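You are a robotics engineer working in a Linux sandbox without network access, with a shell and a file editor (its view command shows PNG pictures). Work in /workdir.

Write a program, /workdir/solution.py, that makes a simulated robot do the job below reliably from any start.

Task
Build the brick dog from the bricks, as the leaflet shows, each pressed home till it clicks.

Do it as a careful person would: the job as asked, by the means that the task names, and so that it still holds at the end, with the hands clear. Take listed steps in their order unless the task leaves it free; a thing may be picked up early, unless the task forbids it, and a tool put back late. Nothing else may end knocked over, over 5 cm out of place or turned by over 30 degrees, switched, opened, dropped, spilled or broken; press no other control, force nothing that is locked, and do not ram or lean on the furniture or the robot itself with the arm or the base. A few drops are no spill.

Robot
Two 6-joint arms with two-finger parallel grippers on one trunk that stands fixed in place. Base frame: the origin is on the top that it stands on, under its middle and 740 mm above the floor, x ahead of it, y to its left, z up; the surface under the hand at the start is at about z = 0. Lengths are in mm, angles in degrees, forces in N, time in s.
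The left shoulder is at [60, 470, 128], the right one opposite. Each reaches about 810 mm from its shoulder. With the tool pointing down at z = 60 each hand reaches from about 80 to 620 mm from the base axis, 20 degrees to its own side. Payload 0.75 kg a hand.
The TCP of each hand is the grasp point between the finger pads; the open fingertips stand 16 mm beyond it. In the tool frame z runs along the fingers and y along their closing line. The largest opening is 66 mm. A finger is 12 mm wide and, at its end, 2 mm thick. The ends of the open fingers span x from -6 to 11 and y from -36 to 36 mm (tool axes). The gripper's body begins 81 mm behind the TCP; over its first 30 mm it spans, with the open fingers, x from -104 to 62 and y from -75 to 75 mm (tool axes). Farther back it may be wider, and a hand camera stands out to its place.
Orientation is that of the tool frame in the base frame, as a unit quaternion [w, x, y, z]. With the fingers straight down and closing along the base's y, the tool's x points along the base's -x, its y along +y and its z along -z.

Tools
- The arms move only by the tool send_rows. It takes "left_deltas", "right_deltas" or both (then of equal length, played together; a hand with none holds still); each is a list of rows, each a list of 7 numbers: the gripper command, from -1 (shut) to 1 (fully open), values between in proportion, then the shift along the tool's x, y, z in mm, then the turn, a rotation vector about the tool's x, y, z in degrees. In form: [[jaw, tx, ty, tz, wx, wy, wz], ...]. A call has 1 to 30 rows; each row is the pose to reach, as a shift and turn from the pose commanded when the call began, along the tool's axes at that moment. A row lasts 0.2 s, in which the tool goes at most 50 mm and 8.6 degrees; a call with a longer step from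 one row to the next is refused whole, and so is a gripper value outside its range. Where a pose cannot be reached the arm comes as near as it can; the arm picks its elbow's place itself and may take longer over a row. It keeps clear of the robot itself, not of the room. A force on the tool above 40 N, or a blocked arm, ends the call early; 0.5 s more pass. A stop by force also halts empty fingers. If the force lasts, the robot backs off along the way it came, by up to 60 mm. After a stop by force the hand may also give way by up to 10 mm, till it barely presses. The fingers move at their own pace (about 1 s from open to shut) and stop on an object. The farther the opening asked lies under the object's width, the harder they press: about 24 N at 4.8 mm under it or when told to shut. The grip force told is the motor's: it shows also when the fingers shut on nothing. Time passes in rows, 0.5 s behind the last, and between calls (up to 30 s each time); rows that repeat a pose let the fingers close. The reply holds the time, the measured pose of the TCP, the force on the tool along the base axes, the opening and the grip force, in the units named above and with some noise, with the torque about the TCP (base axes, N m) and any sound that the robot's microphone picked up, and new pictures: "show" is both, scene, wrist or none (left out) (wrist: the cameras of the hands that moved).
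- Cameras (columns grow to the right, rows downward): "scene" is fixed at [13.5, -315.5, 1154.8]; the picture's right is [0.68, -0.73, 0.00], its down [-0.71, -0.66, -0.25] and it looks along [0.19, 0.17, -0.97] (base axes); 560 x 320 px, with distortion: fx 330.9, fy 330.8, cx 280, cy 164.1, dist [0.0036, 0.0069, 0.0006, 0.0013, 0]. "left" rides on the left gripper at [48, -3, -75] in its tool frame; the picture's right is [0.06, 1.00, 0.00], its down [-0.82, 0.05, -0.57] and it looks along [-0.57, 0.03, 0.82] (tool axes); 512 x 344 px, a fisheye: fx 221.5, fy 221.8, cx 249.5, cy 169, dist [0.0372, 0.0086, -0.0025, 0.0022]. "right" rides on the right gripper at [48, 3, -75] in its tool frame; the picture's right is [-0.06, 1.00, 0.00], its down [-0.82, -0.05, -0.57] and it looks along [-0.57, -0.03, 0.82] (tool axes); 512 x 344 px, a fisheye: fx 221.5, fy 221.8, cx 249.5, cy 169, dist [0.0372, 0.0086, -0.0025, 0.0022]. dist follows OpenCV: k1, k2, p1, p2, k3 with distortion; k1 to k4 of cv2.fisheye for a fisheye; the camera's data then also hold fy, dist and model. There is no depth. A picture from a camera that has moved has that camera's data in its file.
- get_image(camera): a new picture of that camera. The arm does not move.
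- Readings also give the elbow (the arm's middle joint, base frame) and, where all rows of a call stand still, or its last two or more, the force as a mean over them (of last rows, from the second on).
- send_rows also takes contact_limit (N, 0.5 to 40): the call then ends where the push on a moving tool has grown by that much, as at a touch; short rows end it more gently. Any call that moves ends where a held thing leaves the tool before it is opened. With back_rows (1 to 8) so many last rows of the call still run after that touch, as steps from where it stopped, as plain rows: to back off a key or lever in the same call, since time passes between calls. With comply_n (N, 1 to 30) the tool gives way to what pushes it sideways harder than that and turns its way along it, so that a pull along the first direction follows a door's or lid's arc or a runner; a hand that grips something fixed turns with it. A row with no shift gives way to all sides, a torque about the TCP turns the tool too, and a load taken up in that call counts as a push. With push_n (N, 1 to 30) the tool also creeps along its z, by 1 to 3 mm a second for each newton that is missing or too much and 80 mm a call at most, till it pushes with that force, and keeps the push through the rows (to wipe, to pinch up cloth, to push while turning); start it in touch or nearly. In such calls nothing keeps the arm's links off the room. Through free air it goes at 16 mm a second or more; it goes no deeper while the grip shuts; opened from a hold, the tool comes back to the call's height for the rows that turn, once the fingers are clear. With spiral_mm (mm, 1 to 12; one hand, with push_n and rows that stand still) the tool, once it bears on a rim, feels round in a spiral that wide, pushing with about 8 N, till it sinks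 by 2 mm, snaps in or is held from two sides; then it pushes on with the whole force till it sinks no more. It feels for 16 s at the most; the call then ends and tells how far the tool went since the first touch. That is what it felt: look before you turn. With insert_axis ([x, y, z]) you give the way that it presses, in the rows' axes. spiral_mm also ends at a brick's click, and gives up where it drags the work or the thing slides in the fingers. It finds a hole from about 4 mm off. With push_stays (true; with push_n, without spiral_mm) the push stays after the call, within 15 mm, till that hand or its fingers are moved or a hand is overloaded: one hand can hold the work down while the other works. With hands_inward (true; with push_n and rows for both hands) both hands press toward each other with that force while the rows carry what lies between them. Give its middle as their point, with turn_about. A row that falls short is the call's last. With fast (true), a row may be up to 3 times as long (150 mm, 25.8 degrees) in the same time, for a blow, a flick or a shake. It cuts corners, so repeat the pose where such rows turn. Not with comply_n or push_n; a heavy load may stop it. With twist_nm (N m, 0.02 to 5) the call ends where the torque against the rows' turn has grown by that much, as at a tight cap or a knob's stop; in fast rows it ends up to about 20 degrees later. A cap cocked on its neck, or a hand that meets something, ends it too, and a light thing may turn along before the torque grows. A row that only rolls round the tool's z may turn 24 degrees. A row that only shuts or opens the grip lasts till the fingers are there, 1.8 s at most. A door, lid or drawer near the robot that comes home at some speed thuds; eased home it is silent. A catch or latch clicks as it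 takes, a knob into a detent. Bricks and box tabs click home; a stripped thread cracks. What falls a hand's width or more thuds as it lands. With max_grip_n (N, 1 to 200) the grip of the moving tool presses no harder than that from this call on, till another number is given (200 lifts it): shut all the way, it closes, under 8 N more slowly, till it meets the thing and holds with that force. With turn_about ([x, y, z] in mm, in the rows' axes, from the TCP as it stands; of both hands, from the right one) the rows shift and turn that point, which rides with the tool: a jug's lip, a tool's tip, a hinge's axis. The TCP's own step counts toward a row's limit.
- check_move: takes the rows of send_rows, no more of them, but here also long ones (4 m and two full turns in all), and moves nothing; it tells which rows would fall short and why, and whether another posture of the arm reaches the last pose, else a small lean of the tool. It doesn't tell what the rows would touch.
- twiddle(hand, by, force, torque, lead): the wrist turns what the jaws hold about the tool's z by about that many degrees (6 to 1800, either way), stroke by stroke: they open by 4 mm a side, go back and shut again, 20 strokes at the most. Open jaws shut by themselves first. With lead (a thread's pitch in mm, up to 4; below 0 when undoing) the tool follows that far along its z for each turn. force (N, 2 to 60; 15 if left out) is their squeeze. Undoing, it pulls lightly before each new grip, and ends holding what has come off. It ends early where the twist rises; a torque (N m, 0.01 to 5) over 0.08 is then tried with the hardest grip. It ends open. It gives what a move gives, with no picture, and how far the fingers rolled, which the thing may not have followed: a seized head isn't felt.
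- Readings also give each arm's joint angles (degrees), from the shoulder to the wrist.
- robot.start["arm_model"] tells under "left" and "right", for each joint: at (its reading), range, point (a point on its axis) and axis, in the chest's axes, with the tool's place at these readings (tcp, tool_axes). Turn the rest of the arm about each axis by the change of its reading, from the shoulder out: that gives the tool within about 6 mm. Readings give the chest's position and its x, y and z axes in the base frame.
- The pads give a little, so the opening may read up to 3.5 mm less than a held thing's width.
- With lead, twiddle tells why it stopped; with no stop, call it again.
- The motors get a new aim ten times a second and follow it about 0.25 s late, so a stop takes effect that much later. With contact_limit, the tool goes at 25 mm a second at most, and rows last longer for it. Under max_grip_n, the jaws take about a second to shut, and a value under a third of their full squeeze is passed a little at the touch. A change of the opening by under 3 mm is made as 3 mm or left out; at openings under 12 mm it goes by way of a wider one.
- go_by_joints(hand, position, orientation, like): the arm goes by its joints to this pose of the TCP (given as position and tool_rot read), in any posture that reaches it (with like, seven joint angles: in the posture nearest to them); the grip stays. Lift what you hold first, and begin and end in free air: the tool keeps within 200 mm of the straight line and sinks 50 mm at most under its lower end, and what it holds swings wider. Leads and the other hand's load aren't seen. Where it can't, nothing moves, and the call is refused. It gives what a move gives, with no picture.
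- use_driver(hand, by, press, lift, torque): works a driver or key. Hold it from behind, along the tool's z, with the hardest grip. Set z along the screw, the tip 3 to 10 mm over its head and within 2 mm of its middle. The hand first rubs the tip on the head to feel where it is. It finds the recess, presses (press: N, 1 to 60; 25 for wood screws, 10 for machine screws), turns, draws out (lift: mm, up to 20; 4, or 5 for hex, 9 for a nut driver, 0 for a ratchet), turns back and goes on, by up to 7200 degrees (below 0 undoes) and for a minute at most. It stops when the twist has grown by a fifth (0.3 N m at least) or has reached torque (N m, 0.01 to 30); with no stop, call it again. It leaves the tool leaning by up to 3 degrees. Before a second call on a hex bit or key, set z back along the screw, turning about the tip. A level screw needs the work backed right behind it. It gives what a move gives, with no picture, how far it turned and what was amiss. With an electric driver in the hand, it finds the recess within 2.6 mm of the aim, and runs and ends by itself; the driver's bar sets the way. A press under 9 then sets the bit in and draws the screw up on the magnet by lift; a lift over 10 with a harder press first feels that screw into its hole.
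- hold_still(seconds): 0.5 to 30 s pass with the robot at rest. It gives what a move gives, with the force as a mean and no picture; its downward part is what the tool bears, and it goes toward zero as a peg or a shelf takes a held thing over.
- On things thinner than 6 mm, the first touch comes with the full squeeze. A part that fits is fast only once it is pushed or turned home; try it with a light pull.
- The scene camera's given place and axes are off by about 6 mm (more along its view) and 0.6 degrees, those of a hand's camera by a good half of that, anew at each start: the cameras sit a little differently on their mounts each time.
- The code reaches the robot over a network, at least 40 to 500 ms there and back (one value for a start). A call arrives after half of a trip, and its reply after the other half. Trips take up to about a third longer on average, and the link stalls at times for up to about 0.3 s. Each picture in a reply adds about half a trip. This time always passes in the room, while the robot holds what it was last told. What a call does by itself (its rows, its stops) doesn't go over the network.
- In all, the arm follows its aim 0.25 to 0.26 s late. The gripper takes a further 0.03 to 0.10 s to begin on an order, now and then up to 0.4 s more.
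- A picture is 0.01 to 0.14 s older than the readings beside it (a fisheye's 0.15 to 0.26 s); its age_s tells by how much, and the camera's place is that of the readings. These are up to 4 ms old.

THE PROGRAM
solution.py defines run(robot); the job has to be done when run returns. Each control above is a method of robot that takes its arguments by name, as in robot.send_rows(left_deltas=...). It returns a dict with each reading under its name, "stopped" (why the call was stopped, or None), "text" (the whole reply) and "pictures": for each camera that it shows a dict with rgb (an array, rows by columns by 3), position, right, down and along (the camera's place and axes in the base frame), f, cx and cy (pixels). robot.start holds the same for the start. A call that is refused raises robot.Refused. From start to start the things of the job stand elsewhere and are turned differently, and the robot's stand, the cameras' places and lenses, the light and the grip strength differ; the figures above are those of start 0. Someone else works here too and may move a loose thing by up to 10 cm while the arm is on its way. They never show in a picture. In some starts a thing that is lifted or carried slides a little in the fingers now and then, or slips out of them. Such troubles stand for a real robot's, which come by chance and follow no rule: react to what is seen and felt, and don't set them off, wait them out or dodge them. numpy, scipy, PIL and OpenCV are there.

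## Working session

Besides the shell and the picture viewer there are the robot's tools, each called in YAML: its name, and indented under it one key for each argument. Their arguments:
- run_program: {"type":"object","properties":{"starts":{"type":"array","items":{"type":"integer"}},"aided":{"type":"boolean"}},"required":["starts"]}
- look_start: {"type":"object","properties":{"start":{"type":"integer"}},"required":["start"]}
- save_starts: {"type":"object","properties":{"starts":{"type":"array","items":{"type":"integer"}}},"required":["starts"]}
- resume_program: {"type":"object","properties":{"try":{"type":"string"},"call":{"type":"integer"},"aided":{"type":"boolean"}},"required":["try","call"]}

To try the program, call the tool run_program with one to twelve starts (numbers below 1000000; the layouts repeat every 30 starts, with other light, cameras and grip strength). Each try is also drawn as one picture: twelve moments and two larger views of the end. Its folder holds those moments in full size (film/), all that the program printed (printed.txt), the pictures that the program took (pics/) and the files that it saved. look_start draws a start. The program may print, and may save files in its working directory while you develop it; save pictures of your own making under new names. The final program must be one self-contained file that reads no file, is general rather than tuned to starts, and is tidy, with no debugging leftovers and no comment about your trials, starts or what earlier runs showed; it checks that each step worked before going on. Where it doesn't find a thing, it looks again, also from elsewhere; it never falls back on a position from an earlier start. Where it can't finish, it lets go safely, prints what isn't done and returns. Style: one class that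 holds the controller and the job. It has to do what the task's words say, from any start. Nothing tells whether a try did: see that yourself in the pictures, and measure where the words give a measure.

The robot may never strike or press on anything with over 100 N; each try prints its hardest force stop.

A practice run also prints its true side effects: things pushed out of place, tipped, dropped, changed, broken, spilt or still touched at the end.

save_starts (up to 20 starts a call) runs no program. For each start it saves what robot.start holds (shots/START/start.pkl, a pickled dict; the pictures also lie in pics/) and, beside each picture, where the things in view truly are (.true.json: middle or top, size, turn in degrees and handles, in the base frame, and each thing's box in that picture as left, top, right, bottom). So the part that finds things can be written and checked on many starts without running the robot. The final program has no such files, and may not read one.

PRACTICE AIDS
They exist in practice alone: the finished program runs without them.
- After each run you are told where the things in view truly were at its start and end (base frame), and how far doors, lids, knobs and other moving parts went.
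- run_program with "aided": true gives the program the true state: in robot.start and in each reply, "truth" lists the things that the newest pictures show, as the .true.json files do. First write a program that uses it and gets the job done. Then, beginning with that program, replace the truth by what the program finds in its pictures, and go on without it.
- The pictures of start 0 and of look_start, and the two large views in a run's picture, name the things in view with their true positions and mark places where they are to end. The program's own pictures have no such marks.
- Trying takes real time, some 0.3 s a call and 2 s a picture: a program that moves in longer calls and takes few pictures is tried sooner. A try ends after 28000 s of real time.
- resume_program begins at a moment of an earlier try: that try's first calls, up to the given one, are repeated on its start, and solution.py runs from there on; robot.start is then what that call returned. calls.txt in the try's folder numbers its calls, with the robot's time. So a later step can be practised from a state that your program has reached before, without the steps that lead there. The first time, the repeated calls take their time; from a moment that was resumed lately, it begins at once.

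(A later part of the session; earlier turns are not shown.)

```bash
cd /workdir && sed -n 1,330p src/j1.py
```

```text
    # Searching

    def survey(self):
        """Looks over the whole table with both hands."""
        views, self.surveys = [], self.surveys + 1
        if self.surveys > MOST_SURVEYS:
            raise Defeat('a piece is nowhere to be seen')
        for arm in self.arms[::-1]:
            for row, y in enumerate(SURVEY_ROWS[arm.hand]):
                for x, pitch in SURVEY_VIEWS[::-1 if row % 2 else 1]:
                    self.travel(arm, self.reach(arm, down(x, y, 230, 0) @ pose(rotation=turn(y=-pitch))))
                    views.append((self.scan(arm), arm.q))
        for view, q in views:
            view.camera = self.tool(view.arm, q) @ view.arm.mount
        self.feet = [foot for view, _ in views for foot in sheet_feet(view, view.hidden)]
        self.walls = wall_solids(*table_corner([view for view, _ in views]))
        self.loose = [t for t in self.loose if t.askew or distances(self.fixtures(), apply(self.place_of(t), UP[None] * 6)).min() > 0]

    def look_at(self, centre, heights, twist=0, arms=None):
        """Takes a hand over a point and scans from there. Returns the view, or None if no hand gets there."""
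        solids = self.obstacles()
        arms = arms or sorted(self.arms, key=lambda arm: np.linalg.norm(centre - arm.chain.shoulder))
        for arm, height, offset in product(arms, heights, (0, 45, -45, 90, -90, 135, -135, 180)):
            bearing = np.degrees(np.arctan2(*(centre - arm.chain.shoulder)[1::-1]))
            try:
                q = self.reach(arm, down(*centre[:2], height, bearing + offset + twist) @ pose((-10, 0, 0)), pivot=centre)
                if clearance(solids, self.tool(arm, q), self.load_points(arm)) > 12 and self.allowed(arm, self.tool(arm, q)):
                    self.travel(arm, q)
                    return self.scan(arm)
            except Setback:
                self.withdraw(arm)
        return None

    def find(self, kind):
        """Loose bricks of a kind. Looks closer, and then everywhere again, as long as there is none."""
        def promise(thing):
            spare = sum(other.known and other.kind == thing.kind for other in self.loose) > needed.count(thing.kind)
            doubt = thing.known * (3 if spare else -3 * thing.detail ** 2) - 2.5 * thing.looks
            return doubt - thing.misfits.get(kind, 5 if thing.misfits else 3.5) - self.gap_to(thing, middle) / 300
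        needed, middle = [step.kind for step in self.steps[len(self.dog.parts) - 1:]], self.place_of(self.dog)[:3, 3]
        for least in (-6, -9):
            for _ in range(25):
                found = [thing for thing in self.loose if thing.known and thing.kind == kind]
                if found:
                    return found
                doubtful = max((thing for thing in self.loose if family(thing.kind) == family(kind)), key=promise, default=None)
                if doubtful is None or promise(doubtful) < least:
                    break
                doubtful.looks += 1
                self.look_at(self.place_of(doubtful)[:3, 3], (105, 140, 180, 230), 100 * (doubtful.looks - 1))
            if least == -6:
                self.survey()
        self.note_fall(kind, middle, [])
        raise Setback('the %s stands nowhere on the table' % kind)

    def find_dog(self, arms=None):
        self.dog_seen = False
        for twist in (0, 120, 240) if self.dog else ():
            if not self.dog_seen:
                self.look_at(self.place_of(self.dog)[:3, 3], (230, 260), twist, arms)
        if not self.dog_seen:
            self.survey()
        if not self.dog_seen:
            raise Setback('the plate is not to be found')

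    def note_fall(self, kind, point, others=None):
        """Notes that a brick lies somewhere near a point, and which things are not it."""
        others = [thing for thing in self.loose if thing.known] if others is None else others
        self.fallen = Record(kind=kind, point=point * [1, 1, 0], others=others, ruled_out=[])

    def lose(self, arm):
        self.note_fall(arm.held.kind, self.tool(arm)[:3, 3])
        arm.held = None

    def spot_fallen(self, view, near, radius):
        """The best guess for the fallen brick among the patches of its colour that nothing else accounts for."""
        kind, dog, guesses = self.fallen.kind, self.place_of(self.dog), []
        hidden = cv2.dilate(self.hidden(view.arm, view, self.dog.parts[1:]), np.ones((5, 5), np.uint8))
        covers = self.covers(view.arm, inverse(view.camera))
        for blob in blobs(view, hidden, self.foot(), [family(kind)]):
            centre = blob.point
            if (blob.area < 150 or blob.shares[shape(kind).colour] < 0.25 or np.linalg.norm((centre - near)[:2]) > radius
                    or not self.may_be_brick(view, centre) or any(self.gap_to(thing, centre) < 12 for thing in self.fallen.others)):
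                continue
            levels = {0.0} | {place[2, 3] + s.height + STUD_HEIGHT for s, place in self.dog.parts if distances(
                part_solids(s, dog @ place), on_level(view, blob.centre, place[2, 3] + s.height + 10)).min() < 18}
            guess = fallen_guess(view, blob, kind, sorted(levels), covers)
            rivals = [g.score for g in identify(view, blob, covers, (5, 5, 2, 1, 1, 5)) if g.kind != kind]
            if guess and guess.fit.match > 0.3 and guess.score > max(rivals, default=0):
                guess.middle = apply(guess.place, mass_centre(kind))
                guesses += [guess] * all(np.linalg.norm(guess.middle - point) > 15 for point in self.fallen.ruled_out)
        return max(guesses, key=lambda guess: guess.score, default=None)

    def hunt(self):
        """Finds the brick that fell, however it has come to lie: from high up first, and then from close by."""
        point = self.fallen.point
        spots = [np.array([x, y, 0.0]) for x in (130, 290, 450) for y in range(-540, 400, 180)]
        for count, spot in enumerate([point] * 3 + sorted(spots, key=lambda spot: np.linalg.norm(spot - point))):
            view = self.look_at(spot, (170, 200, 230, 260), 120 * count * (count < 3))
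            guess = view and self.spot_fallen(view, spot, 400)
            if guess is None:
                continue
            closer = []
            for twist in (0, 120, 240):
                view = self.look_at(guess.middle, guess.middle[2] + np.array([85, 115, 150, 190]), twist)
                closer += filter(None, [view and self.spot_fallen(view, guess.middle, 60)])
                best = max(closer, key=lambda other: other.fit.match, default=None)
                if best and best.fit.match > (0.52, 0.46, 0.4)[twist // 120]:
                    return self.adopt(best)
            self.fallen.ruled_out.append(guess.middle)
        raise Defeat('the %s is nowhere to be seen' % self.fallen.kind)

    def adopt(self, guess):
        """Enters the fallen brick as found, on the table or wherever it lies."""
        others, self.fallen, step = self.fallen.others, None, self.steps[len(self.dog.parts) - 1]
        self.loose = [thing for thing in self.loose if any(thing is other for other in others)
                      or family(thing.kind) != family(guess.kind) or self.gap_to(thing, guess.middle) > 30]
        site = self.place_of(self.dog) @ step.site
        gaps = [inverse(site @ flat(0, 0, 0, yaw)) @ guess.place for yaw in range(0, 360, symmetry(step.kind))]
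        if guess.kind == step.kind and any(lying_of(step.kind, site, gap).aside < 1.5 and abs(gap[2, 3]) < 4 for gap in gaps):
            self.dog.parts.append((shape(step.kind), step.site))
            return
        thing = self.new_thing(guess.kind, guess.place)
        thing.known, thing.detail, thing.votes, thing.others = True, 1.0, {guess.kind: 10.0}, others
        if guess.place[2, 2] < 0.997 or guess.place[2, 3] > 5:
            self.set_askew(thing, guess.place)
        self.loose.append(thing)

    # Planning

    def strain(self, arm, tool, width, solids):
        """How awkward it is to come down to a pose of the hand; infinite if it can't be done."""
        high = self.joints_for(arm, raised(tool, 27))
        q = None if high is None else self.joints_for(arm, tool, high)
        room = -1 if q is None else clearance(solids, raised(tool, 2), hand_points(width + 8))
        if room < 0.5:
            return np.inf
        stretch = np.linalg.norm(apply(tool, -WRIST * UP) - arm.chain.shoulder)
        return max(0, 4.5 - room) + (max(0, stretch - 560) / 22) ** 2 + (max(0, 230 - stretch) / 40) ** 2 + (abs(q[5]) / 165) ** 4

    def best_site(self, arm, step, held, width, solids):
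        """The step's site, turned by the piece's symmetry to suit the hand's pose in the piece's frame."""
        sites = [step.site @ flat(0, 0, 0, yaw) for yaw in range(0, 360, symmetry(step.kind))]
        options = [(self.strain(arm, self.place_of(self.dog) @ site @ held, width, solids), site) for site in sites]
        return min(options, key=lambda option: option[0])

    def is_approachable(self, arm, tool, solids):
        high = over(arm.chain.shoulder, tool, 80)
        return clearance(solids, high, hand_points(OPENING)) > 0 and self.allowed(arm, tool, (0, 30, 55, 80))

    def best_pick(self, thing, solids, step=None, limit=np.inf, place=None):
        """The easiest grasp of a brick, or of it at another place; with a step, one that also sets it there."""
        best, banned = None, thing.banned if place is None else set()
        place = self.pose_of(thing) if place is None else place
        for way, arm in product(grasps(thing.kind) if place[2, 2] > 0.8 else righting_grasps(thing.kind, place[2, :3]), self.arms):
            if way.cost >= limit or (step and not way.level) or (arm.hand, way.key) in banned:
                continue
            cost = way.cost + 20 * (place @ way.tool)[2, 1] ** 2 + self.strain(arm, place @ way.tool, way.span, solids)
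            if step and cost < limit:
                cost += self.best_site(arm, step, way.held, way.width, solids)[0]
            if cost < limit and not self.is_approachable(arm, place @ way.tool, solids):
                banned.add((arm.hand, way.key))
            elif cost < limit:
                best, limit = Record(thing=thing, arm=arm, way=way, cost=cost), cost
        return best

    def easiest(self, step, solids):
        """What the step costs with the best of all grasps."""
        best = np.inf
        for way, arm in product(grasps(step.kind), self.arms):
            if way.level and way.cost < best:
                best = min(best, way.cost + self.best_site(arm, step, way.held, way.width, solids)[0])
        return best

    def allowance(self, step, solids):
        """What the step may cost before it is better to put the brick down and take it anew."""
        return self.easiest(step, solids) + DETOUR * (1 + step.relays)

    def plan_pick(self, things, step=None):
        for goal in (step, None) if step else (None,):
            limit = self.allowance(goal, self.obstacles()) if goal else np.inf
            plans = [self.best_pick(thing, self.obstacles(thing), goal, limit) for thing in things]
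            if any(plans):
                return min(filter(None, plans), key=lambda plan: plan.cost)
        for thing in things:
            thing.banned = set()
        self.look_at(self.place_of(things[0])[:3, 3], (140, 180, 230), 50 * things[0].looks)
        things[0].looks += 1
        raise Setback('there is no way to grasp the %s' % things[0].kind)

    def free_place(self, arm, step, lie):
        """A place on the table where this arm can put its brick and one arm can take it on to its step."""
        thing, now = arm.held, self.obstacles()
        then = self.obstacles(later=self.steps[len(self.dog.parts) - 1:step.number])
        limit, best = self.allowance(step, then), None
        spots = np.array([(x, y, 5.0) for x in range(90, 440, 20) for y in range(-480, 180, 20)])
        spans = np.array([np.linalg.norm((spots - other.chain.shoulder)[:, :2], axis=1) for other in self.arms])
        site = apply(self.place_of(self.dog), step.site[:3, 3])
        builder = min(self.arms, key=lambda other: np.linalg.norm(site - other.chain.shoulder))
        far = spans[[other is arm or other is builder for other in self.arms]].max(0)
        room = np.minimum(distances([s for s in then if s is not TABLE], spots).min(0), 70 if lie is UPRIGHT else 100)
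        worth = room - np.maximum(far - 480, 0) * 0.4 - np.linalg.norm(spots - self.tool(arm)[:3, 3], axis=1) * 0.03
        worth -= 1000 * ((room < 30) | (spans.min(0) < 235) | (np.linalg.norm(spots, axis=1) < 130))
        for rank, k in enumerate(np.argsort(-worth)[:80]):
            for yaw in range(0, 360, 30):
                place, bound = flat(*spots[k, :2], 0, yaw), best.cost if best else np.inf
                points = apply(place @ lie, brick_points(thing.kind))
                if (k, yaw) in thing.banned or distances([s for s in now if s is not TABLE], points).min() < 14:
                    continue
                cost = self.strain(arm, place @ lie @ inverse(arm.grip), thing.width, now)
                if cost < bound and lie is UPRIGHT and limit < np.inf:
                    plan = self.best_pick(thing, then, step, min(bound - cost, limit), place)
                    cost += plan.cost if plan else limit + 10
                if cost < bound:
                    best = Record(place=place, cost=cost, key=(k, yaw))
            if best and best.cost < limit - DETOUR + 1.5 + 0.5 * rank:
                break
        if best is None:
            raise Setback('there is no free place on the table')
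        thing.banned.add(best.key)
        return best.place

    # Fine moves

    def shake_in(self, arm, target, show=False):
        """Comes to rest at a pose. The joints stick, so they are shaken less and less, and their lead is learnt."""
        goal = self.reach(arm, target, arm.q)
        path = joint_path(arm.chain, arm.command, goal + arm.lead, 6)
        if not self.play(arm, path + [goal + arm.lead + (-1) ** k * (1 - k / 10) * DITHER for k in range(11)], show):
            raise Setback('a move was stopped')
        arm.lead += 0.6 * (goal - arm.q)
        return pose_gap(target, self.tool(arm))

    def settle(self, arm, target, tolerance, tries=4):
        return any((np.abs(self.shake_in(arm, target)[:3]) < tolerance).all() for _ in range(tries))

    def set_jaw(self, arm, width):
        arm.jaw = float(np.clip(2 * width / OPENING - 1, -1, 1))
        self.play(arm, [arm.command] * 2)

    def roomy_opening(self, tool, width, solids):
        room = {extra: clearance(solids, raised(tool, 3), hand_points(width + extra)) for extra in (8, 11, 14, 17)}
        return width + max(room, key=lambda extra: min(room[extra], extra / 2))

    def lift(self, arm, height, show=False, first=25 * UP):
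        """Raises the hand, beginning with the shift given."""
        poses = pose(first) @ self.tool(arm), over(arm.chain.shoulder, pose(first * [1, 1, 0]) @ self.tool(arm), height)
        self.follow(arm, [self.reach(arm, T, arm.q) for T in poses], 9, show)

    def withdraw(self, arm):
        """Gets the hand up into free air after something went wrong."""
        if arm.held and arm.width < arm.held.width - 6:
            self.lose(arm)
        here, higher = (clearance(self.obstacles(), raised(self.tool(arm), z), self.load_points(arm)) for z in (0, 40))
        if self.tool(arm)[2, 3] < 220 and (here < min(15, higher - 2) or not arm.exact):
            self.lift(arm, 40)
        if not arm.held:
            arm.jaw = 1.0

    def press(self, arm, above, first, most, gently=False):
        """Pushes straight down on a brick that stands so far above its seat, harder step by step, then eases off.
        Ends at a sound, where something gives way, or at a force: the first until the studs are in, then the most."""
        start, sounds, force = self.tool(arm), self.sounds, 0
        for _ in range(20):
            force = max(force, arm.push)
            depth = start[2, 3] - self.tool(arm)[2, 3]
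            goal = self.joints_for(arm, raised(start, -depth), arm.q)
            limit = most if above - depth < 3.4 else first
            if self.sounds > sounds or goal is None or depth > above + (0.6 if gently else 2) or arm.push > limit:
                break
            torque = -forward(arm.chain, arm.q)[1][2] * 180 / np.pi * (2.5 if gently else 5)
            if not self.play(arm, [arm.command + torque / STIFFNESS + 0.5 * (goal - arm.q)]):
                break
        self.play(arm, joint_path(arm.chain, arm.command, arm.q + resting_lead(arm.chain, arm.q), 8) or [arm.command])
        return force

    def touch_down(self, arm, target, beside):
        """Lands on a pose: all joints but the shoulder are shaken to their last angles just above it, coming from
        beside it, until they are right; then the shoulder alone lowers the hand."""
        goal, start = (self.joints_for(arm, T, arm.q) for T in (target, beside))
        if goal is None or start is None:
            raise Setback('the site is out of reach')
        J = forward(arm.chain, goal)[1]
        rise = np.eye(6)[1] / J[2, 1]
        lead = resting_lead(arm.chain, goal, -1)
        for count in range(8):
            path = [goal + 4 * rise + lead + (1 - k / 10) * ((-1) ** k * DITHER + start - goal) for k in range(11)]
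            if not self.play(arm, joint_path(arm.chain, arm.command, path[0], 4)[:-1] + path):
                raise Setback('a move was stopped')
            height = J[2] @ (arm.q - goal)
            miss = arm.q - goal - height * rise
            if np.linalg.norm(J[:2] @ miss) < 0.45 + 0.04 * count:
                break
            lead -= miss * [1, 0, 1, 1, 1, 1] / (count + 1.5)
        self.play(arm, list(np.linspace(arm.command, arm.command - height * rise + [0, 0.35, 0, 0, 0, 0], 6)[1:]), show=True)

    # Handling

    def approach(self, plan):
        """Brings the hand over the brick in two looks. Returns whether the brick is still where the plan had it."""
        arm, thing, kind = plan.arm, plan.thing, plan.thing.kind
        for height in (80, 50):
            before = self.pose_of(thing)
            self.travel(arm, self.reach(arm, over(arm.chain.shoulder, before @ plan.way.tool, height), pivot=before[:3, 3]))
            view = self.scan(arm)
            if not any(thing is other for other in self.loose) or thing.kind != kind:
                return False
            if not thing.fresh and not self.sight(arm, view, thing, 2.0):
                self.doubt(thing)
                return False
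            if np.abs(to_twist(inverse(before) @ self.pose_of(thing))).max() > 12:
                return False
        return True

    def doubt(self, thing):
        thing.known, thing.votes = False, {}
        if thing.askew:
            self.forget(thing)
            self.note_fall(thing.kind, self.place_of(thing)[:3, 3], thing.others)

    def pick(self, things, step=None):
        """Goes to the best of the bricks and takes it. Returns the arm, or None if the close look changed the plan."""
        def above(height):
            return over(arm.chain.shoulder, self.pose_of(thing) @ way.tool, height)
        plan = self.plan_pick(things, step)
        arm, thing, way = plan.arm, plan.thing, plan.way
        thing.banned.add((arm.hand, way.key))
        if not self.approach(plan):
            thing.banned.discard((arm.hand, way.key))
            return None
```

```bash
cd /workdir && sed -n 330,600p src/j1.py
```

```text
            return None
        solids, thin = self.obstacles(thing), shape(thing.kind).height == PLATE
        if self.strain(arm, above(0), way.span, solids) == np.inf:
            return None
        opening = self.roomy_opening(above(0), way.span, solids)
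        arm.jaw = 2 * opening / OPENING - 1
        top = apply(self.pose_of(thing), hull_points(thing.kind))[:, 2].max() - apply(above(0), TIP)[2]
        self.follow(arm, [self.reach(arm, above(max(top, 16) + 11), arm.q)], 12)
        self.shake_in(arm, above(top + 6.5), show=True)
        before = self.pose_of(thing)
        if not self.sight(arm, self.look(arm), thing) or np.abs(to_twist(inverse(before) @ self.pose_of(thing))).max() > 4 + 4 * thing.askew:
            raise Setback('the %s is not under the fingers' % thing.kind)
        if not self.settle(arm, above(0), (2, 2, 0.8 if thin else 1.5)) and abs(pose_gap(above(0), self.tool(arm))[2]) > 3:
            raise Setback('the fingers do not get down beside the %s' % thing.kind)
        slid = (inverse(self.tool(arm)) @ self.pose_of(thing) - inverse(way.tool))[:3, 3] * [1, 0, 1]
        arm.grip = pose(slid) @ inverse(way.held)
        self.set_jaw(arm, 0)
        if abs(arm.width - way.width + 1) > 4:
            self.set_jaw(arm, opening)
            raise Setback('the fingers missed the %s' % thing.kind)
        self.forget(thing)
        arm.held, thing.width, thing.match, thing.failures = thing, way.width, 0.6, 0
        thing.askew, thing.parts = False, [(shape(thing.kind), UPRIGHT)]
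        points, solids = self.load_points(arm), [s for s in solids if s is not TABLE]
        shifts = [np.array([*radius * direction, 4]) for radius in (3, 6) for direction in COMPASS[::2]]
        self.lift(arm, 30, True, max([4 * UP] + shifts, key=lambda s: min(clearance(solids, pose(s) @ self.tool(arm), points), 4)))
        self.check_grip(arm, self.look(arm))
        return arm

    def release(self, arm, solids, first=25 * UP):
        opening, arm.held = self.roomy_opening(self.tool(arm), arm.held.width, solids), None
        self.set_jaw(arm, opening)
        self.lift(arm, 40, first=first)
        arm.jaw = 1.0

    def put_down(self, arm, step):
        """Puts the held brick on the table, as near upright as can be."""
        def above(height):
            return raised(place @ lie @ inverse(arm.grip), height)
        thing, lie = arm.held, best_release(arm.held.kind, arm.grip, arm.held.width).lie
        place = self.free_place(arm, step, lie)
        self.travel(arm, self.reach(arm, above(45)))
        self.check_grip(arm, self.scan(arm))
        solids = self.obstacles()
        if self.strain(arm, above(1), thing.width, solids) == np.inf:
            raise Setback('the place on the table is not free')
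        self.follow(arm, [self.reach(arm, above(12), arm.q)], 12)
        self.settle(arm, above(0), (5, 5, 1.5), 3)
        if lie is UPRIGHT and thing.match > 0.35:
            self.set_place(thing, self.tool(arm) @ arm.grip, 2.0)
            thing.banned = set()
            self.loose.append(thing)
        else:
            self.note_fall(thing.kind, place[:3, 3])
        self.release(arm, solids, 25 * UP if lie is UPRIGHT else -35 * self.tool(arm)[:3, 2])

    def take_stock(self, arm, site, looseness=1.0):
        """Sees the dog and the held brick in one picture. Returns how the brick lies from its site."""
        view = self.look(arm)
        self.check_grip(arm, view)
        self.dog_seen = self.spot_dog(arm, view, looseness)
        return lying_of(arm.held.kind, site, inverse(self.dog.seen @ site) @ self.tool(arm) @ arm.grip)

    def over_site(self, arm, site, height, shift=(0, 0)):
        return self.dog.seen @ pose((*shift, height)) @ site @ inverse(arm.grip)

    def bring(self, arm, step, site):
        """Brings the held brick close over its site in three looks. Returns whether the plan still holds."""
        for height in (55, 30, 15):
            if height > 15:
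                self.dog.seen = self.place_of(self.dog)
                self.travel(arm, self.reach(arm, self.over_site(arm, site, height, 3 * step.away)))
            elif self.strain(arm, self.over_site(arm, site, 0), arm.held.width, self.obstacles()) == np.inf:
                arm.held.failures += 1
                return False
            else:
                if step.away.any():
                    self.shake_in(arm, self.over_site(arm, site, 29, 4 * step.away))
                self.follow(arm, [self.reach(arm, self.over_site(arm, site, height, 4 * step.away), arm.q)], 5, show=True)
            before = self.dog.seen
            self.take_stock(arm, site, 0.1 if height > 15 else 1.0)
            if not self.dog_seen:
                raise Setback('the plate is not where it was')
            if np.abs(to_twist(inverse(before) @ self.dog.seen)).max() > 12:
                return False
        return True

    def attach(self, arm, step, site):
        """Sets the held brick on its studs, presses it and lets go. Where it lands on the studs' tops, it tries again."""
        sounds, bias = self.sounds, np.zeros(2)
        for attempt in range(8):
            aim = 0.7 * COMPASS[7 * attempt % 24] * (attempt > 3) - 0.6 * step.away - bias
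            self.touch_down(arm, *(self.over_site(arm, site, STUD_HEIGHT, aim + k * step.away) for k in (0, 3)))
            lying = self.take_stock(arm, site)
            if lying.above < STUD_HEIGHT + 1:
                bias = np.clip(bias + 0.3 * lying.shift, -1, 1)
            for doubt in (0.8, 0):
                if self.sounds > sounds or not is_engaged(lying, doubt):
                    break
                force = self.press(arm, lying.above, 29 if is_engaged(lying) else 16, 29, step.overhangs)
                lying = lying if self.sounds > sounds else self.take_stock(arm, site)
                if force > 26 or lying.above < 1:
                    break
            caught = self.sounds > sounds or (is_engaged(lying) and not (step.overhangs and lying.above > 1))
            if not caught:
                landed = arm.q
                self.follow(arm, [self.reach(arm, self.over_site(arm, site, 15, 3 * step.away), arm.q)], 5, show=True)
                self.take_stock(arm, site)
                caught = not self.dog_seen  # the plate has come up with the brick
                if caught:
                    self.follow(arm, [landed], 3)
                    self.press(arm, lying.above + 1, 29, 29, step.overhangs)
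            if caught:
                solids = self.obstacles()
                self.dog.parts.append((shape(step.kind), step.site))
                return self.release(arm, solids)
        arm.held.failures += 2
        raise Setback('the %s does not find its studs' % step.kind)

    def standing(self, arm, step):
        """How the piece of a step lies on the dog, or None if it isn't there."""
        view = self.look(arm)
        self.dog_seen = self.spot_dog(arm, view, 1.0)
        if not self.dog_seen:
            raise Setback('the plate is not where it was')
        T = inverse(view.camera) @ self.dog.seen @ step.site
        covers = finger_covers(inverse(arm.mount @ T), arm.width)
        covers += [(s, inverse(step.site) @ place) for s, place in self.dog.parts[1:] if place is not step.site]
        fits = [fit_edges(view, T @ pose(shift), [(shape(step.kind), UPRIGHT)], covers, (2, 2, 3, 2, 2, 2))
                for shift in ((0, 0, 0), (0, 0, 3), (2, 0, 0), (-2, 0, 0), (0, 2, 0), (0, -2, 0))]
        fit = max(fits, key=lambda fit: fit.match)
        return lying_of(step.kind, step.site, inverse(T) @ fit.T) if fit.match > 0.33 else None

    def push_home(self, step):
        """Pushes with the fingertips on a piece that has not clicked, or on the head after its joint has popped."""
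        def cost(option):
            arm, tool = option
            return self.strain(arm, raised(self.place_of(self.dog) @ tool, 3), opening - 8, solids) - 40 * (-1 - tool[2, 2])
        necks = [other for other in self.steps[:step.number + 1] if other.on_neck]
        pushed = necks[-1] if necks and self.pops and step.pushes % 2 == 0 else step
        (tools, opening), solids = pushing_poses(pushed), self.obstacles()
        arm, tool = min(product(self.arms, tools), key=cost)
        self.travel(arm, self.reach(arm, raised(self.place_of(self.dog) @ tool, 30)))
        lying, before = self.standing(arm, pushed), self.place_of(self.dog)
        if pushed is step and not (lying and is_engaged(lying, 5 if self.pops else 1)):
            self.dog.parts.pop()
            self.note_fall(step.kind, (before @ step.site)[:3, 3])
            raise Setback('the %s has come off again' % step.kind)
        arm.jaw = 2 * opening / OPENING - 1
        target, above = self.dog.seen @ tool, max(lying.above, 0) if lying else 1.0
        self.follow(arm, [self.reach(arm, raised(target, 15), arm.q)], 5)
        self.touch_down(arm, raised(target, above), raised(target, above))
        if not self.is_done(step):
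            self.press(arm, above + 1, 38, 38)
        step.pushes += 1
        if lying and lying.above < 0.8 and step.pushes > (3 if self.pops else 1):
            self.joints = step.number + 1
        self.lift(arm, 30)
        arm.jaw = 1.0

    # The job

    def make_room(self, step):
        """Moves aside a brick that would be too hard to grasp once the dog beside it has grown. Returns whether it did."""
        for thing in self.loose:
            uses = [later for later in self.steps[step.number + 1:] if thing.known and later.kind == thing.kind]
            if not uses or thing.looks > 5 or self.gap_to(thing, self.place_of(self.dog)[:3, 3]) > 200:
                continue
            now, then = (self.best_pick(thing, self.obstacles(thing, self.steps[step.number:end]))
                         for end in (step.number, min(step.number + 1, uses[-1].number)))
            if now and (then is None or then.cost > now.cost + 3):
                thing.looks += 2
                arm = self.pick([thing])
                if arm:
                    self.put_down(arm, uses[-1])
                return True
        return False

    def deliver(self, arm, step):
        """Builds the held brick in if it is the step's and the grip suits, or else puts it down."""
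        thing, solids = arm.held, self.obstacles()
        thing.failures += 2 * (thing.match < 0.35)
        if thing.kind == step.kind and thing.failures < 2 and arm.grip[2, 2] < -0.79 and abs(arm.grip[1, 2]) < 0.07:
            cost, site = self.best_site(arm, step, inverse(arm.grip), thing.width, solids)
            if cost < self.allowance(step, solids) + 1:
                if self.bring(arm, step, site):
                    self.attach(arm, step, site)
                return
        self.put_down(arm, next((later for later in self.steps[step.number:] if later.kind == thing.kind), step))
        step.relays += thing.kind == step.kind

    def advance(self, step):
        """Does the next thing that the step needs."""
        arm = next((arm for arm in self.arms if arm.held), None)
        askew = [thing for thing in self.loose if thing.askew]
        if not self.dog_seen:
            self.find_dog(arm and [arm])
        elif arm:
            self.deliver(arm, step)
        elif self.fallen:
            self.hunt()
        elif len(self.dog.parts) > step.number + 1:
            self.push_home(step)
        elif askew:
            self.pick(askew, step if askew[0].kind == step.kind else None)
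        elif not self.make_room(step):
            self.pick(self.find(step.kind), step)

    def choose_direction(self):
        """The plate is the same either way round: the dog faces the way that is easier to build."""
        totals = []
        for _ in range(2):
            self.state[self.dog.slots[2]] += 180
            totals.append(sum(min(20, self.easiest(step, self.obstacles(later=self.steps[:step.number]))) for step in self.steps))
        self.state[self.dog.slots[2]] += 180 * (totals[0] < totals[1])

    def persist(self, action, finished, what):
        """Repeats an action until something holds, getting the hands clear after each setback."""
        troubled = False
        for _ in range(MOST_ATTEMPTS):
            try:
                for arm in self.arms if troubled else ():
                    self.withdraw(arm)
                if finished():
                    return
                troubled = False
                action()
            except (Setback, self.robot.Refused) as trouble:
                self.report(trouble)
                troubled = True
                for thing in filter(None, (arm.held for arm in self.arms)):
                    thing.failures += 0.5
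        if not finished():
            raise Defeat('gave up on ' + what)

    def is_done(self, step):
        return len(self.dog.parts) > step.number + 1 and self.joints > step.number

    def build(self):
        self.persist(self.find_dog, lambda: self.dog_seen, 'finding the plate')
        self.choose_direction()
        for step in self.steps:
            self.joints, self.pops = step.number, 0
            self.persist(lambda: self.advance(step), lambda: self.is_done(step), 'the ' + step.kind)

    def clear_away(self):
        """Puts down what a hand still holds and parks both arms."""
        for arm in self.arms:
            self.withdraw(arm)
            if arm.held:
                self.put_down(arm, self.steps[len(self.dog.parts) - 1])
        for arm in self.arms:
            self.park(arm)

    def report(self, trouble):
        print('Trying again:', trouble)

    def work(self):
        try:
            self.build()
            print('The dog is built, and every piece has been pressed home.')
        except Defeat as defeat:
            missing = self.steps[min(self.joints, len(self.dog.parts) - 1) if self.dog else 0:]
            print('Not finished: %s. Not on yet: %s.' % (defeat, ', '.join(step.kind for step in missing)))
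        try:
            self.persist(self.clear_away, lambda: all(arm.parked for arm in self.arms), 'parking the arms')
        except Defeat as defeat:
            print('Not finished: %s.' % defeat)
```

```bash
cd /workdir && cat src/d0.py src/g0.py src/p0.py src/x_drop.py src/z0.py
```

```text
# Finding things in a picture

COMPASS = np.c_[np.cos(np.arange(24) * np.pi / 12), np.sin(np.arange(24) * np.pi / 12)]
FAMILIES = (('white', 'black'), ('orange',), ('red',), ('blue',))
UP, UPRIGHT = np.array([0.0, 0.0, 1.0]), np.eye(4)

def symmetry(kind):
    s = shape(kind)
    return 360 if s.form == 'slope' else 90 if s.half[0] == s.half[1] else 180

def family(kind):
    return next(colours for colours in FAMILIES if KINDS[kind][0] in colours)

@lru_cache(None)
def hull_points(kind):
    s = shape(kind)
    points = np.vstack([s.corners] + [stud + ring(STUD_RADIUS, STUD_HEIGHT, 6)[0] for stud in s.studs])
    return points[ConvexHull(points).vertices]

def resting(kind, rotation, level=0.0):
    """The pose of a turned piece with its middle over the origin and its lowest point on a level."""
    x, y, _ = rotation[:, 2] * shape(kind).height / 2
    return pose((-x, -y, level - (hull_points(kind) @ rotation[2]).min()), rotation)

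@lru_cache(None)
def attitudes(kind):
    """All the ways that a fallen piece may be tipped, each with whether it then lies flat on a face."""
    ways = []
    for tilt in range(0, 181, 15):
        step = 15 if 30 < tilt < 150 else 30 if tilt % 180 else 360
        for side in range(0, symmetry(kind), step):
            rotation = turn(y=tilt) @ turn(z=side)
            ways.append((rotation, (shape(kind).planes[:, :3] @ rotation[2]).min() < -0.99))
    return ways

def finger_hulls(width):
    return [(np.array(hull, float) + [0, width / 2, 0]) * [1, side, 1] for hull in FINGER_HULLS for side in (-1, 1)]

def shadow_mask(view, hulls):
    mask, back = np.zeros(view.usable.shape, np.uint8), inverse(view.camera)
    for corners in hulls:
        for face in apply(back, corners)[ConvexHull(corners).simplices]:
            border = np.vstack([np.linspace(a, b, 8) for a, b in zip(face, np.roll(face, -1, 0))])
            if border[:, 2].max() > 0:
                cv2.fillPoly(mask, [project(view, border).round().astype(np.int32)], 1)
    return mask

def on_level(view, uv, z):
    directions, eye = rays(view, uv) @ view.camera[:3, :3].T, view.camera[:3, 3]
    return eye + directions * ((z - eye[2]) / np.minimum(directions[:, 2:], -0.05))

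def is_below(view, point):
    eye = view.camera[:3, 3]
    return np.linalg.norm(point[:2] - eye[:2]) < 1.25 * eye[2] + 20

def patches(view, colours, hidden, widest=None):
    """Outlines of what has one of the colours; with widest (px), without the parts that are wider than that."""
    chance = sum(view.colour[CHANNEL[c]] for c in colours)
    mask = cv2.morphologyEx((chance > 0.5).astype(np.uint8), cv2.MORPH_CLOSE, np.ones((3, 3)))
    mask &= view.usable & (hidden == 0)
    if widest:
        core = cv2.distanceTransform(np.pad(mask, 1, mode='edge'), cv2.DIST_L2, 5)[1:-1, 1:-1] > widest / 2
        mask &= cv2.distanceTransform(1 - core.astype(np.uint8), cv2.DIST_L2, 5) > widest * 0.54 + 1
    mask = cv2.morphologyEx(mask, cv2.MORPH_OPEN, np.ones((3, 3)))
    return [c for c in cv2.findContours(mask, cv2.RETR_EXTERNAL, cv2.CHAIN_APPROX_NONE)[0] if cv2.contourArea(c) > 30]

def sheets(view, hidden):
    """Outlines of white things that are larger than any brick."""
    return [c for c in patches(view, ('white',), hidden) if np.ptp(on_level(view, c, 0), axis=0).max() > 190]

def sheet_feet(view, hidden):
    """Where standing sheets meet the table, as x and the span of y."""
    bare = view.colour[CHANNEL['wood']] * (hidden == 0)
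    for outline in sheets(view, hidden):
        points = on_level(view, outline, 0)
        before = project(view, apply(inverse(view.camera), points - [7, 0, 0]))
        foot = points[(points[:, 0] < np.percentile(points[:, 0], 3) + 12) & (sample(bare, before) > 0.5)]
        if len(foot) > 40 and np.ptp(foot[:, 1]) > 70 and foot[:, 0].min() > 400:
            yield np.median(foot[:, 0]), foot[:, 1].min(), foot[:, 1].max()

def table_reach(views, line, outward):
    """How far the bare table goes on from a line of points, in the given direction."""
    points, bare, seen = line + np.arange(0, 500, 5)[:, None, None] * outward, 0, 1e-3
    for view in views:
        uv, clear = project(view, apply(inverse(view.camera), points)), np.float32(view.usable & (view.hidden == 0))
        bare, seen = bare + sample(clear * view.colour[CHANNEL['wood']], uv), seen + sample(clear, uv)
    return 5 * np.argmin(np.r_[(bare / seen).mean(1) > 0.25, False])

def table_corner(views):
    """Where the table ends ahead and to the right."""
    return (520 + table_reach(views, np.linspace((520, -560, 0), (520, 400, 0), 60), np.array([1, 0, 0])),
            -590 - table_reach(views, np.linspace((180, -590, 0), (520, -590, 0), 40), np.array([0, -1, 0])))

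def sheet_mask(view, hidden, foot):
    """The pixels of the leaflet; where its foot is known, without a white brick that lies before it."""
    mask = cv2.drawContours(np.zeros_like(hidden), sheets(view, hidden), -1, 1, cv2.FILLED)
    v, u = np.nonzero(mask)
    if foot and len(u):
        points = on_level(view, np.c_[u, v], 0)
        mask[v, u] = (points[:, 0] > foot[0] - 6) | (points[:, 1] < foot[1] - 30) | (points[:, 1] > foot[2] + 30)
    return mask

def blobs(view, hidden, foot, families=FAMILIES):
    """Coloured patches, with their detail in pixels per mm and their area in square mm.
    'cut' is the share of the outline that something hides; 'sure' tells the directions without."""
    sheet = sheet_mask(view, hidden, foot)
    blocked, beside = (cv2.dilate(mask, np.ones((3, 3), np.uint8)) for mask in (hidden | (1 - view.usable), sheet))
    for colours in families:
        for contour in patches(view, colours, hidden | sheet, 70 * view.K[0, 0] / (view.camera[2, 3] - BRICK)):
            u, v = contour[:, 0].T
            moments, spans = cv2.moments(cv2.convexHull(contour)), contour[:, 0] @ COMPASS.T
            touching, inside = (blocked | beside)[v, u], cv2.drawContours(np.zeros_like(hidden), [contour], 0, 1, cv2.FILLED) > 0
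            centre = np.array([moments['m10'], moments['m01']]) / moments['m00']
            point = on_level(view, centre, 10)[0]
            detail = view.K[0, 0] / np.linalg.norm(point - view.camera[:3, 3])
            yield Record(colours=colours, shares={c: view.colour[CHANNEL[c]][inside].mean() for c in colours},
                         centre=centre, point=point, detail=detail, area=moments['m00'] / detail ** 2, spans=spans.max(0),
                         sure=touching[spans.argmax(0)] == 0, cut=(blocked[v, u] if foot else touching).mean())

def outline_guesses(view, blob, kind, rest=UPRIGHT):
    """Places and turns at which the silhouette of a piece that rests so fits the blob, with the misfit in mm."""
    s, points, level = shape(kind), apply(rest, hull_points(kind)), abs(rest[2, 2]) > 0.99
    centre = on_level(view, blob.centre, (points[:, 2].min() + points[:, 2].max()) / 2 - 1)[0] * [1, 1, 0]
    yaws = np.arange(0, symmetry(kind) if level else 360, 3.0)
    turns = Rotation.from_rotvec(np.outer(yaws, UP), degrees=True).as_matrix()
    back = inverse(view.camera)
    uv = project(view, apply(back, points @ turns.transpose(0, 2, 1) + centre))
    J = (project(view, apply(back, centre + np.eye(3)[:2])) - project(view, apply(back, centre))).T
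    size, weights = np.sqrt(abs(np.linalg.det(J))), np.where(blob.sure, 1.0, 0.1)
    gaps = blob.spans - (uv @ COMPASS.T).max(1) - (1.2 if s.colour == 'black' else 0.3)
    shifts = np.linalg.lstsq(COMPASS @ J * weights[:, None], (gaps * weights).T, rcond=None)[0].T
    gaps -= shifts @ (COMPASS @ J).T
    gaps = np.where(blob.sure | (gaps > 0), gaps, 0.1 * gaps)
    misfit = np.sqrt(gaps.var(1) + 0.3 * gaps.mean(1) ** 2) / size
    if s.form == 'round' and level:
        chosen = range(0, len(yaws), 5)
    else:
        chosen = np.flatnonzero((misfit <= np.roll(misfit, 1)) & (misfit < np.roll(misfit, -1)))
        chosen = sorted(chosen, key=lambda k: misfit[k])[:2 if level and s.form == 'box' else 4]
    return [Record(kind=kind, misfit=misfit[k], size=size, place=flat(*(centre[:2] + shifts[k]), 0, yaws[k]) @ rest) for k in chosen]

def judge(view, blob, guess, covers, spread, slack=2.5):
    """Fits a guess to the picture's edges, about its middle and along the table's axes, and scores it."""
    s, reach = shape(guess.kind), max(3, slack * guess.size)
    frame = pose(apply(guess.place, UP * s.height / 2))
    part = inverse(frame) @ guess.place
    guess.fit = fit_edges(view, inverse(view.camera) @ frame, [(s, part)], [(c, inverse(frame) @ p) for c, p in covers],
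                          spread, (reach, reach, max(3, reach / 2), 2, 2, 1.5, 1.5))
    guess.place = view.camera @ guess.fit.T @ part
    guess.score = (guess.fit.match - 0.15) * guess.fit.count ** 0.45 - 0.5 * guess.misfit + blob.shares[s.colour]
    return guess

def identify(view, blob, covers, spread):
    """The upright pieces on the table that the blob may be, the likeliest first."""
    guesses = [g for kind in KINDS if blob.shares.get(KINDS[kind][0], 0) > 0.25 for g in outline_guesses(view, blob, kind)]
    blob.misfits = {g.kind: g.misfit for g in sorted(guesses, key=lambda g: -g.misfit)}
    least = min(blob.misfits.values(), default=0)
    guesses = [judge(view, blob, g, covers, spread) for g in guesses
               if g.misfit < min(least + 1.5, 2.8 + 0.03 * shape(g.kind).half[0])]
    return sorted((g for g in guesses if g.fit.match > 0.4), key=lambda g: -g.score)

def fallen_guess(view, blob, kind, levels, covers):
    """The pose, tipped in any way and on any of the levels, in which a piece explains the blob best."""
    flats, tipped = [], []
    for (rotation, is_flat), level in product(attitudes(kind), levels):
        (flats if is_flat else tipped).extend(outline_guesses(view, blob, kind, resting(kind, rotation, level)))
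    flats, tipped = (sorted((g for g in group if g.misfit < 4), key=lambda g: g.misfit)[:40] for group in (flats, tipped))
    for guess in flats:
        judge(view, blob, guess, covers, (5, 5, 2, 1, 1, 5)).score += 0.5
    for guess in tipped:
        judge(view, blob, guess, covers, (5, 5, 4, 8, 8, 6), 3.5)
    return max(flats + tipped, key=lambda g: g.score, default=None)

def plate_guess(view, hidden):
    """Where a rectangle of the base plate's size covers the most green and the least bare table."""
    free = (hidden == 0) & (view.usable > 0)
    green = np.argwhere(free & (view.colour[CHANNEL['green']] > 0.7))[:, ::-1]
    if len(green) < 300:
        return None
    centre, span = np.median(on_level(view, green[::5], PLATE), 0), np.arange(-240, 241, 3.0)
    grid = np.stack(np.meshgrid(span, span, indexing='ij'), -1)
    worth = ((view.colour[CHANNEL['green']] - view.colour[CHANNEL['wood']]) * free).astype(np.float32)
    best = None
    for yaw in np.arange(0, 180, 3.0):
        points = grid @ turn(z=yaw)[:, :2].T + centre
        cover = sample(worth, project(view, apply(inverse(view.camera), points)))
        sums = cv2.boxFilter(cover, -1, (33, 65), borderType=cv2.BORDER_CONSTANT)
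        k = np.unravel_index(sums.argmax(), sums.shape)
        if best is None or sums[k] > best.share:
            best = Record(share=sums[k], x=points[k][0], y=points[k][1], yaw=yaw)
    return best

# The hand's shape, obstacles and grasps

TIP = np.array([3.0, 0.0, 16.0])
BODY_BOXES = (((-35, 35), (-78, 78), (-110, -68)), ((35, 64), (-14, 14), (-100, -62)),
              ((-118, -30), (-28, 28), (-160, -85)), ((-40, 40), (-40, 40), (-245, -110)))
LEAFLET_LEAN, POLE, RAIL_HEIGHT, RAIL_DEPTH = 21.0, 27.0, 182.0, 68.0

def down(x, y, z, yaw):
    return pose((x, y, z), turn(z=yaw) @ DOWN)

def raised(T, lift):
    return pose((0, 0, lift)) @ T

def over(shoulder, tool, height):
    """A pose so far above another; near the arm's base also farther out, as far as the fingers can slide that way."""
    out, along = (tool[:3, 3] - shoulder) * [1, 1, 0], unit(np.cross(tool[:3, 1], UP))
    return pose(height * (UP + 0.7 * (np.linalg.norm(out) < 175) * np.sign(along @ out) * along)) @ tool

def turned_about(T, pivot, rotation):
    return pose(pivot, rotation) @ pose(-np.asarray(pivot)) @ T

def box_surface(spans, spacing):
    axes = [np.linspace(low, high, int((high - low) / spacing) + 2) for low, high in spans]
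    points = np.stack(np.meshgrid(*axes), -1).reshape(-1, 3)
    return points[np.isclose(points[..., None], np.array(spans)).any((1, 2))]

@lru_cache(None)
def brick_points(kind):
    s = shape(kind)
    return s.corners if s.form == 'round' else box_surface([*np.c_[-s.half, s.half], (0, s.height)], 11)

@lru_cache(None)
def hand_parts():
    corners = np.array(FINGER_HULLS[0])
    tip, root = corners[[0, 1, 3, 2]], corners[[5, 4, 7, 6]]
    rims = [tip + (root - tip) * s for s in np.linspace(0, 1.1, 13) ** 1.5]
    finger = np.vstack([rim + (np.roll(rim, 1, 0) - rim) * s for rim in rims for s in (0, 1 / 3, 2 / 3)])
    return finger, np.vstack([box_surface(spans, 22) for spans in BODY_BOXES])

def hand_points(width):
    finger, body = hand_parts()
    finger = finger + [0, width / 2, 0]
    return np.vstack([finger, finger * [1, -1, 1], body])

def solid(place, half, top, rounding=0.0):
    """An upright box with rounded sides that reaches down without end."""
    return Record(back=inverse(place), half=np.array(half, float), top=top, rounding=rounding)

TABLE = solid(UPRIGHT, (3000, 3000), -1)

def part_solids(s, place):
    if place[2, 2] < 0.99:
        points = apply(place, hull_points(s.kind))
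        centre, size, yaw = cv2.minAreaRect(points[:, :2].astype(np.float32))
        return [solid(flat(*centre, 0, yaw), np.array(size) / 2, points[:, 2].max())]
    rounding = s.half[0] if s.form == 'round' else 0.0
    studs = solid(place @ pose(s.studs.mean(0)), np.ptp(s.studs[:, :2], axis=0) / 2 + STUD_RADIUS, STUD_HEIGHT, STUD_RADIUS)
    return [solid(place, s.half, s.height, rounding), studs]

def leaflet_solid(x, y_from, y_to):
    foot = pose((x - 3, (y_from + y_to) / 2, 0), turn(y=LEAFLET_LEAN))
    return solid(foot @ pose((100, 0, 0)), (100, (y_to - y_from) / 2 + 5), 300)

def wall_solids(x, y):
    """The walls beyond the table's corner, each with its rail that juts out over the table."""
    faces = [pose((x, y, RAIL_HEIGHT), turn(z=yaw) @ turn(y=-90)) for yaw in (0, -90)]
    return [body for face in faces for body in (solid(face, (3000, 3000), 25), solid(face, (35, 3000), RAIL_DEPTH))]

def distances(solids, points):
    """Signed distance from each solid to each point."""
    back = np.array([s.back for s in solids])
    rounding, top = np.array([[s.rounding, s.top] for s in solids]).T[..., None]
    local = points @ back[:, :3, :3].transpose(0, 2, 1) + back[:, None, :3, 3]
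    x, y = np.moveaxis(np.abs(local[..., :2]) - np.array([s.half for s in solids])[:, None], -1, 0) + rounding
    side = np.hypot(np.maximum(x, 0), np.maximum(y, 0)) + np.minimum(np.maximum(x, y), 0) - rounding
    above = local[..., 2] - top
    return np.hypot(np.maximum(side, 0), np.maximum(above, 0)) + np.minimum(np.maximum(side, above), 0)

def rooms(solids, tool, points):
    """Room between each solid and points that ride on the tool; those far from the fingertips need more."""
    return (distances(solids, apply(tool, points)) - 0.05 * np.clip(TIP[2] - points[:, 2], 0, 120)).min(1)

def clearance(solids, tool, points):
    return float(rooms(solids, tool, points).min())

@lru_cache(None)
def grasps(kind):
    """Ways to hold an upright brick, the most upright first. Only from the level ones can it be set on studs."""
    s, ways = shape(kind), []
    skews = (0,) if s.form == 'round' else (0, 24, -24)
    for yaw, skew in product(range(0, 360, 15 if s.form == 'round' else 90), skews):
        across = 1 if yaw % 180 == 0 or s.form == 'round' else 0
        width = 2 * s.half[across]
        span = width + (7 + 0.1 * width) * bool(skew)
        if span > 50 or (s.form == 'slope' and across == 0):
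            continue
        for pitch, roll in product(range(-48, 49, 8), (0, 5, -5, 10, -10)):
            dip = 5.6 * abs(np.sin(np.radians(pitch))) + width / 2 * abs(np.sin(np.radians(roll)))
            height = 7.5 + 0.5 * dip if s.height == BRICK else 2.0 + 0.7 * dip
            if height > s.height - (2.2 if roll else 1.4):
                continue
            nearer = np.clip((abs(pitch) - 24) / 3, 0, s.half[1 - across] - 7.9) * np.sign(pitch) * (s.form == 'box')
            centre = pose((-5.5 if s.form == 'slope' else 0, 0, height + 3)) @ down(0, 0, 0, yaw) @ pose((-nearer, 0, 0))
            tool, held = (centre @ pose(rotation=turn(z=-k * skew) @ turn(y=pitch) @ turn(x=k * roll)) @ pose(3 * UP - TIP)
                          for k in (1, 0))
            cost = (pitch / 12) ** 2 + abs(roll) * 0.8 + (width > 40) + 0.5 * (yaw % 90 != 0) + (width < 20) + 7 * bool(skew)
            ways.append(Record(tool=tool, held=held, width=width, span=span, cost=cost, level=roll == skew == 0 and abs(pitch) < 36,
                               key=(yaw, skew, pitch, roll)))
    return sorted(ways, key=lambda way: way.cost)

def landing_cost(kind, up):
    """How far from upright a brick ends that is let go on the table with this direction of its own pointing up."""
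    s = shape(kind)
    normals = s.planes[:, :3]
    heights = ((hull_points(kind) - mass_centre(kind)) @ normals.T).max(0)
    downs = -unit(up + 0.22 * np.vstack([np.eye(3), -np.eye(3)]))
    faces = (downs @ normals.T / heights).argmax(1)
    return float(np.mean(10 * (1 + normals[faces, 2]) + 0.15 * heights[faces] + 2 * (1 - (downs * normals[faces]).sum(1))))

def mass_centre(kind):
    s = shape(kind)
    return np.array([-2.5 if s.form == 'slope' else 0, 0, s.height / 2])

def best_release(kind, grip, width):
    """The pose over the table in which to let go of a held brick so that it ends as near upright as the hand allows."""
    hand, options = hand_points(width + 10), []
    if clearance([TABLE], inverse(grip), hand) > 0.5:
        return Record(lie=UPRIGHT, cost=landing_cost(kind, UP))
    for pitch, roll in [(p, 0) for p in range(-66, 67, 6)] + [(0, r) for r in range(-60, 61, 6) if r]:
        lie = resting(kind, DOWN @ turn(y=pitch) @ turn(x=roll) @ grip[:3, :3])
        drop = max(0, 1.5 - clearance([TABLE], lie @ inverse(grip), hand))
        cost = landing_cost(kind, lie[2, :3]) + (drop / 10) ** 2 + (pitch / 70) ** 2 + (roll / 40) ** 2
        options.append(Record(lie=raised(lie, drop), cost=cost))
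    return min(options, key=lambda option: option.cost)

def righting_grasps(kind, up):
    """Ways to hold a brick that has fallen over; first those from which the hand can turn it farthest back."""
    s, points, ways = shape(kind), hull_points(kind), []
    axes = {'box': np.eye(3), 'slope': np.eye(3)[1:], 'round': np.vstack([np.c_[COMPASS[:12], np.zeros(12)], UP])}[s.form]
    middle = np.array([-6.5 if s.form == 'slope' else 0, 0, s.height / 2])
    for (index, axis), sign, pitch in product(enumerate(axes), (1, -1), range(-48, 49, 8)):
        along = points @ axis
        if np.ptp(along) > 50 or abs(axis @ up) > (0.14 if s.form == 'round' and not axis[2] else 0.5):
            continue
        across, ahead = sign * axis, -unit(up - (up @ axis) * axis)
        rotation = np.c_[np.cross(across, ahead), across, ahead] @ turn(y=pitch)
        centre = middle + axis * ((along.min() + along.max()) / 2 - middle @ axis)
        lowest = (points @ up).min() + 2 + 4 * abs(np.sin(np.radians(pitch)))
        centre = centre + up * max(0, lowest - (centre + 3 * rotation[:, 2]) @ up)
        tool = pose(centre, rotation) @ pose(3 * UP - TIP)
        cost = best_release(kind, inverse(tool), np.ptp(along)).cost + (pitch / 40) ** 2
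        ways.append(Record(tool=tool, held=tool, width=np.ptp(along), span=np.ptp(along) + 2, cost=2 * cost, level=False,
                           key=(index, sign, pitch)))
    return sorted(ways, key=lambda way: way.cost)

# The leaflet

LEAFLET = (  # piece; its middle in studs from the plate's middle, toward the nose and to the side; its level in plates; its turn
    ('white 2x4', -4, 0, 1, 90), ('white 2x4', 2, 0, 1, 90), ('red round', 5, 0, 1, 0),
    ('orange 2x2', -4, 0, 4, 0), ('orange 2x2', 2, 0, 4, 0),
    ('white 2x8', -1, 0, 7, 0),
    ('orange 2x3', 1.5, 0, 10, 0), ('black 2x3', -1.5, 0, 10, 0), ('orange 2x2', -4, 0, 10, 0),
    ('blue plate', 1.5, 0, 13, 0), ('orange slope', -4, 0, 13, 0),
    ('white 2x4', 2, 0, 14, 0), ('white 1x2', -4.5, 0, 16, 0),
    ('orange 2x4', 1, 0, 17, 90), ('black round', 3, 0, 17, 0),
    ('orange 2x2', 1, 0, 20, 0),
    ('black slope', 1, -2, 20, -90), ('black slope', 1, 2, 20, 90),
)

def leaflet_steps():
    """The steps, each with the direction that leads away from a piece already beside it."""
    steps = []
    for number, (kind, x, y, level, yaw) in enumerate(LEAFLET):
        step = Record(number=number, kind=kind, site=flat(x * PITCH, y * PITCH, level * PLATE, yaw), away=np.zeros(2),
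                      on_neck=x == 1 and y == 0, overhangs=y != 0, relays=0, pushes=0)
        for other in steps:
            offset = step.site[:3, 3] - other.site[:3, 3]
            span = sum(np.abs(s.site[:2, :2]) @ shape(s.kind).half for s in (step, other))
            if offset[2] == 0 and (np.abs(offset[:2]) < span + 1).all():
                step.away = unit(offset[:2])
        steps.append(step)
    return steps

def lying_of(kind, site, gap):
    """How a piece lies that is off its site by gap: at worst aside, and on average shifted and above."""
    studs = shape(kind).studs * [1, 1, 0]
    moved = apply(gap, studs) - studs
    return Record(aside=np.linalg.norm(moved[:, :2], axis=1).max(), shift=site[:2, :2] @ moved[:, :2].mean(0),
                  above=moved[:, 2].mean(), gap=gap)

def is_engaged(lying, doubt=0.0):
    """The deeper a piece has sunk, the surer it is that its studs are in."""
    return lying.aside < doubt + np.interp(lying.above, (2.3, 3.3, 4.0, 4.6, 5.2), (2.5, 1.0, 0.5, 0.4, 0))

def pushing_poses(step):
    """Poses with the fingertips on two rows of studs, and their opening. An ear alone would lever the head off,
    so there the second finger bears on the far side of the head."""
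    x, y, z = shape(step.kind).studs.mean(0) + UP * STUD_HEIGHT
    x, turned, opening = (x - PITCH, 90, 2 * PITCH - 2) if step.overhangs else (x, 0, PITCH - 2)
    return [step.site @ down(x, y, z, turned + yaw) @ pose(rotation=turn(y=pitch)) @ pose(-TIP)
            for pitch in (0, 8, -8, 16, -16, 24, -24) for yaw in (0, 180)], opening

LEAFLET=(('black slope',-5,-2,1,0),('orange 2x2',-5,2,1,0),('white 1x2',-1.5,-2,1,0),('red round',-1,2,1,0),('blue plate',2.5,-2,1,0),('white 2x4',4,2,1,0))
MOST_ATTEMPTS=14
_deliver=Dev.deliver
def deliver(self,arm,step):
    if not getattr(step,'dropped',0):
        step.dropped=1; rng=np.random.default_rng(int(self.t*10))
        spot=self.free_place(arm,step,np.eye(4)); p=spot[:3,3]+[0,0,rng.uniform(105,140)]; out=unit((p-arm.chain.shoulder)*[1,1,0]); b=np.degrees(np.arctan2(out[1],out[0]))
        for k in range(40):
            T=turned_about(down(*p,b+rng.choice([0,180,90,-90])),p,turn(*np.cross(out,UP)*rng.uniform(55,85)))
            q=self.joints_for(arm,T)
            if q is not None and clearance(self.obstacles(),T,self.load_points(arm))>8: break
        else: return _deliver(self,arm,step)
        self.travel(arm,q); self.say('DROP',step.kind,p.round(),(T@arm.grip)[2,:3]); self.set_jaw(arm,66); self.lose(arm); raise Setback('dropped')
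    _deliver(self,arm,step)
Dev.deliver=deliver
def build(self):
    self.persist(self.find_dog, lambda: self.dog_seen, 'finding the plate')
    for step in self.steps:
        self.joints,self.pops=step.number,0
        try: self.persist(lambda: self.advance(step), lambda: self.is_done(step), 'the ' + step.kind)
        except Defeat as e:
            self.say('DEFEAT',e); self.fallen=None; self.surveys=0
            for a in self.arms:
                if a.held: self.withdraw(a); self.put_down(a,step)
            self.fallen=None
            for t in self.loose: t.askew=False
            self.dog.parts=(self.dog.parts+[self.dog.parts[0]])[:step.number+2]
Dev.build=build

def run(robot):
    BrickDog(robot).work()
```

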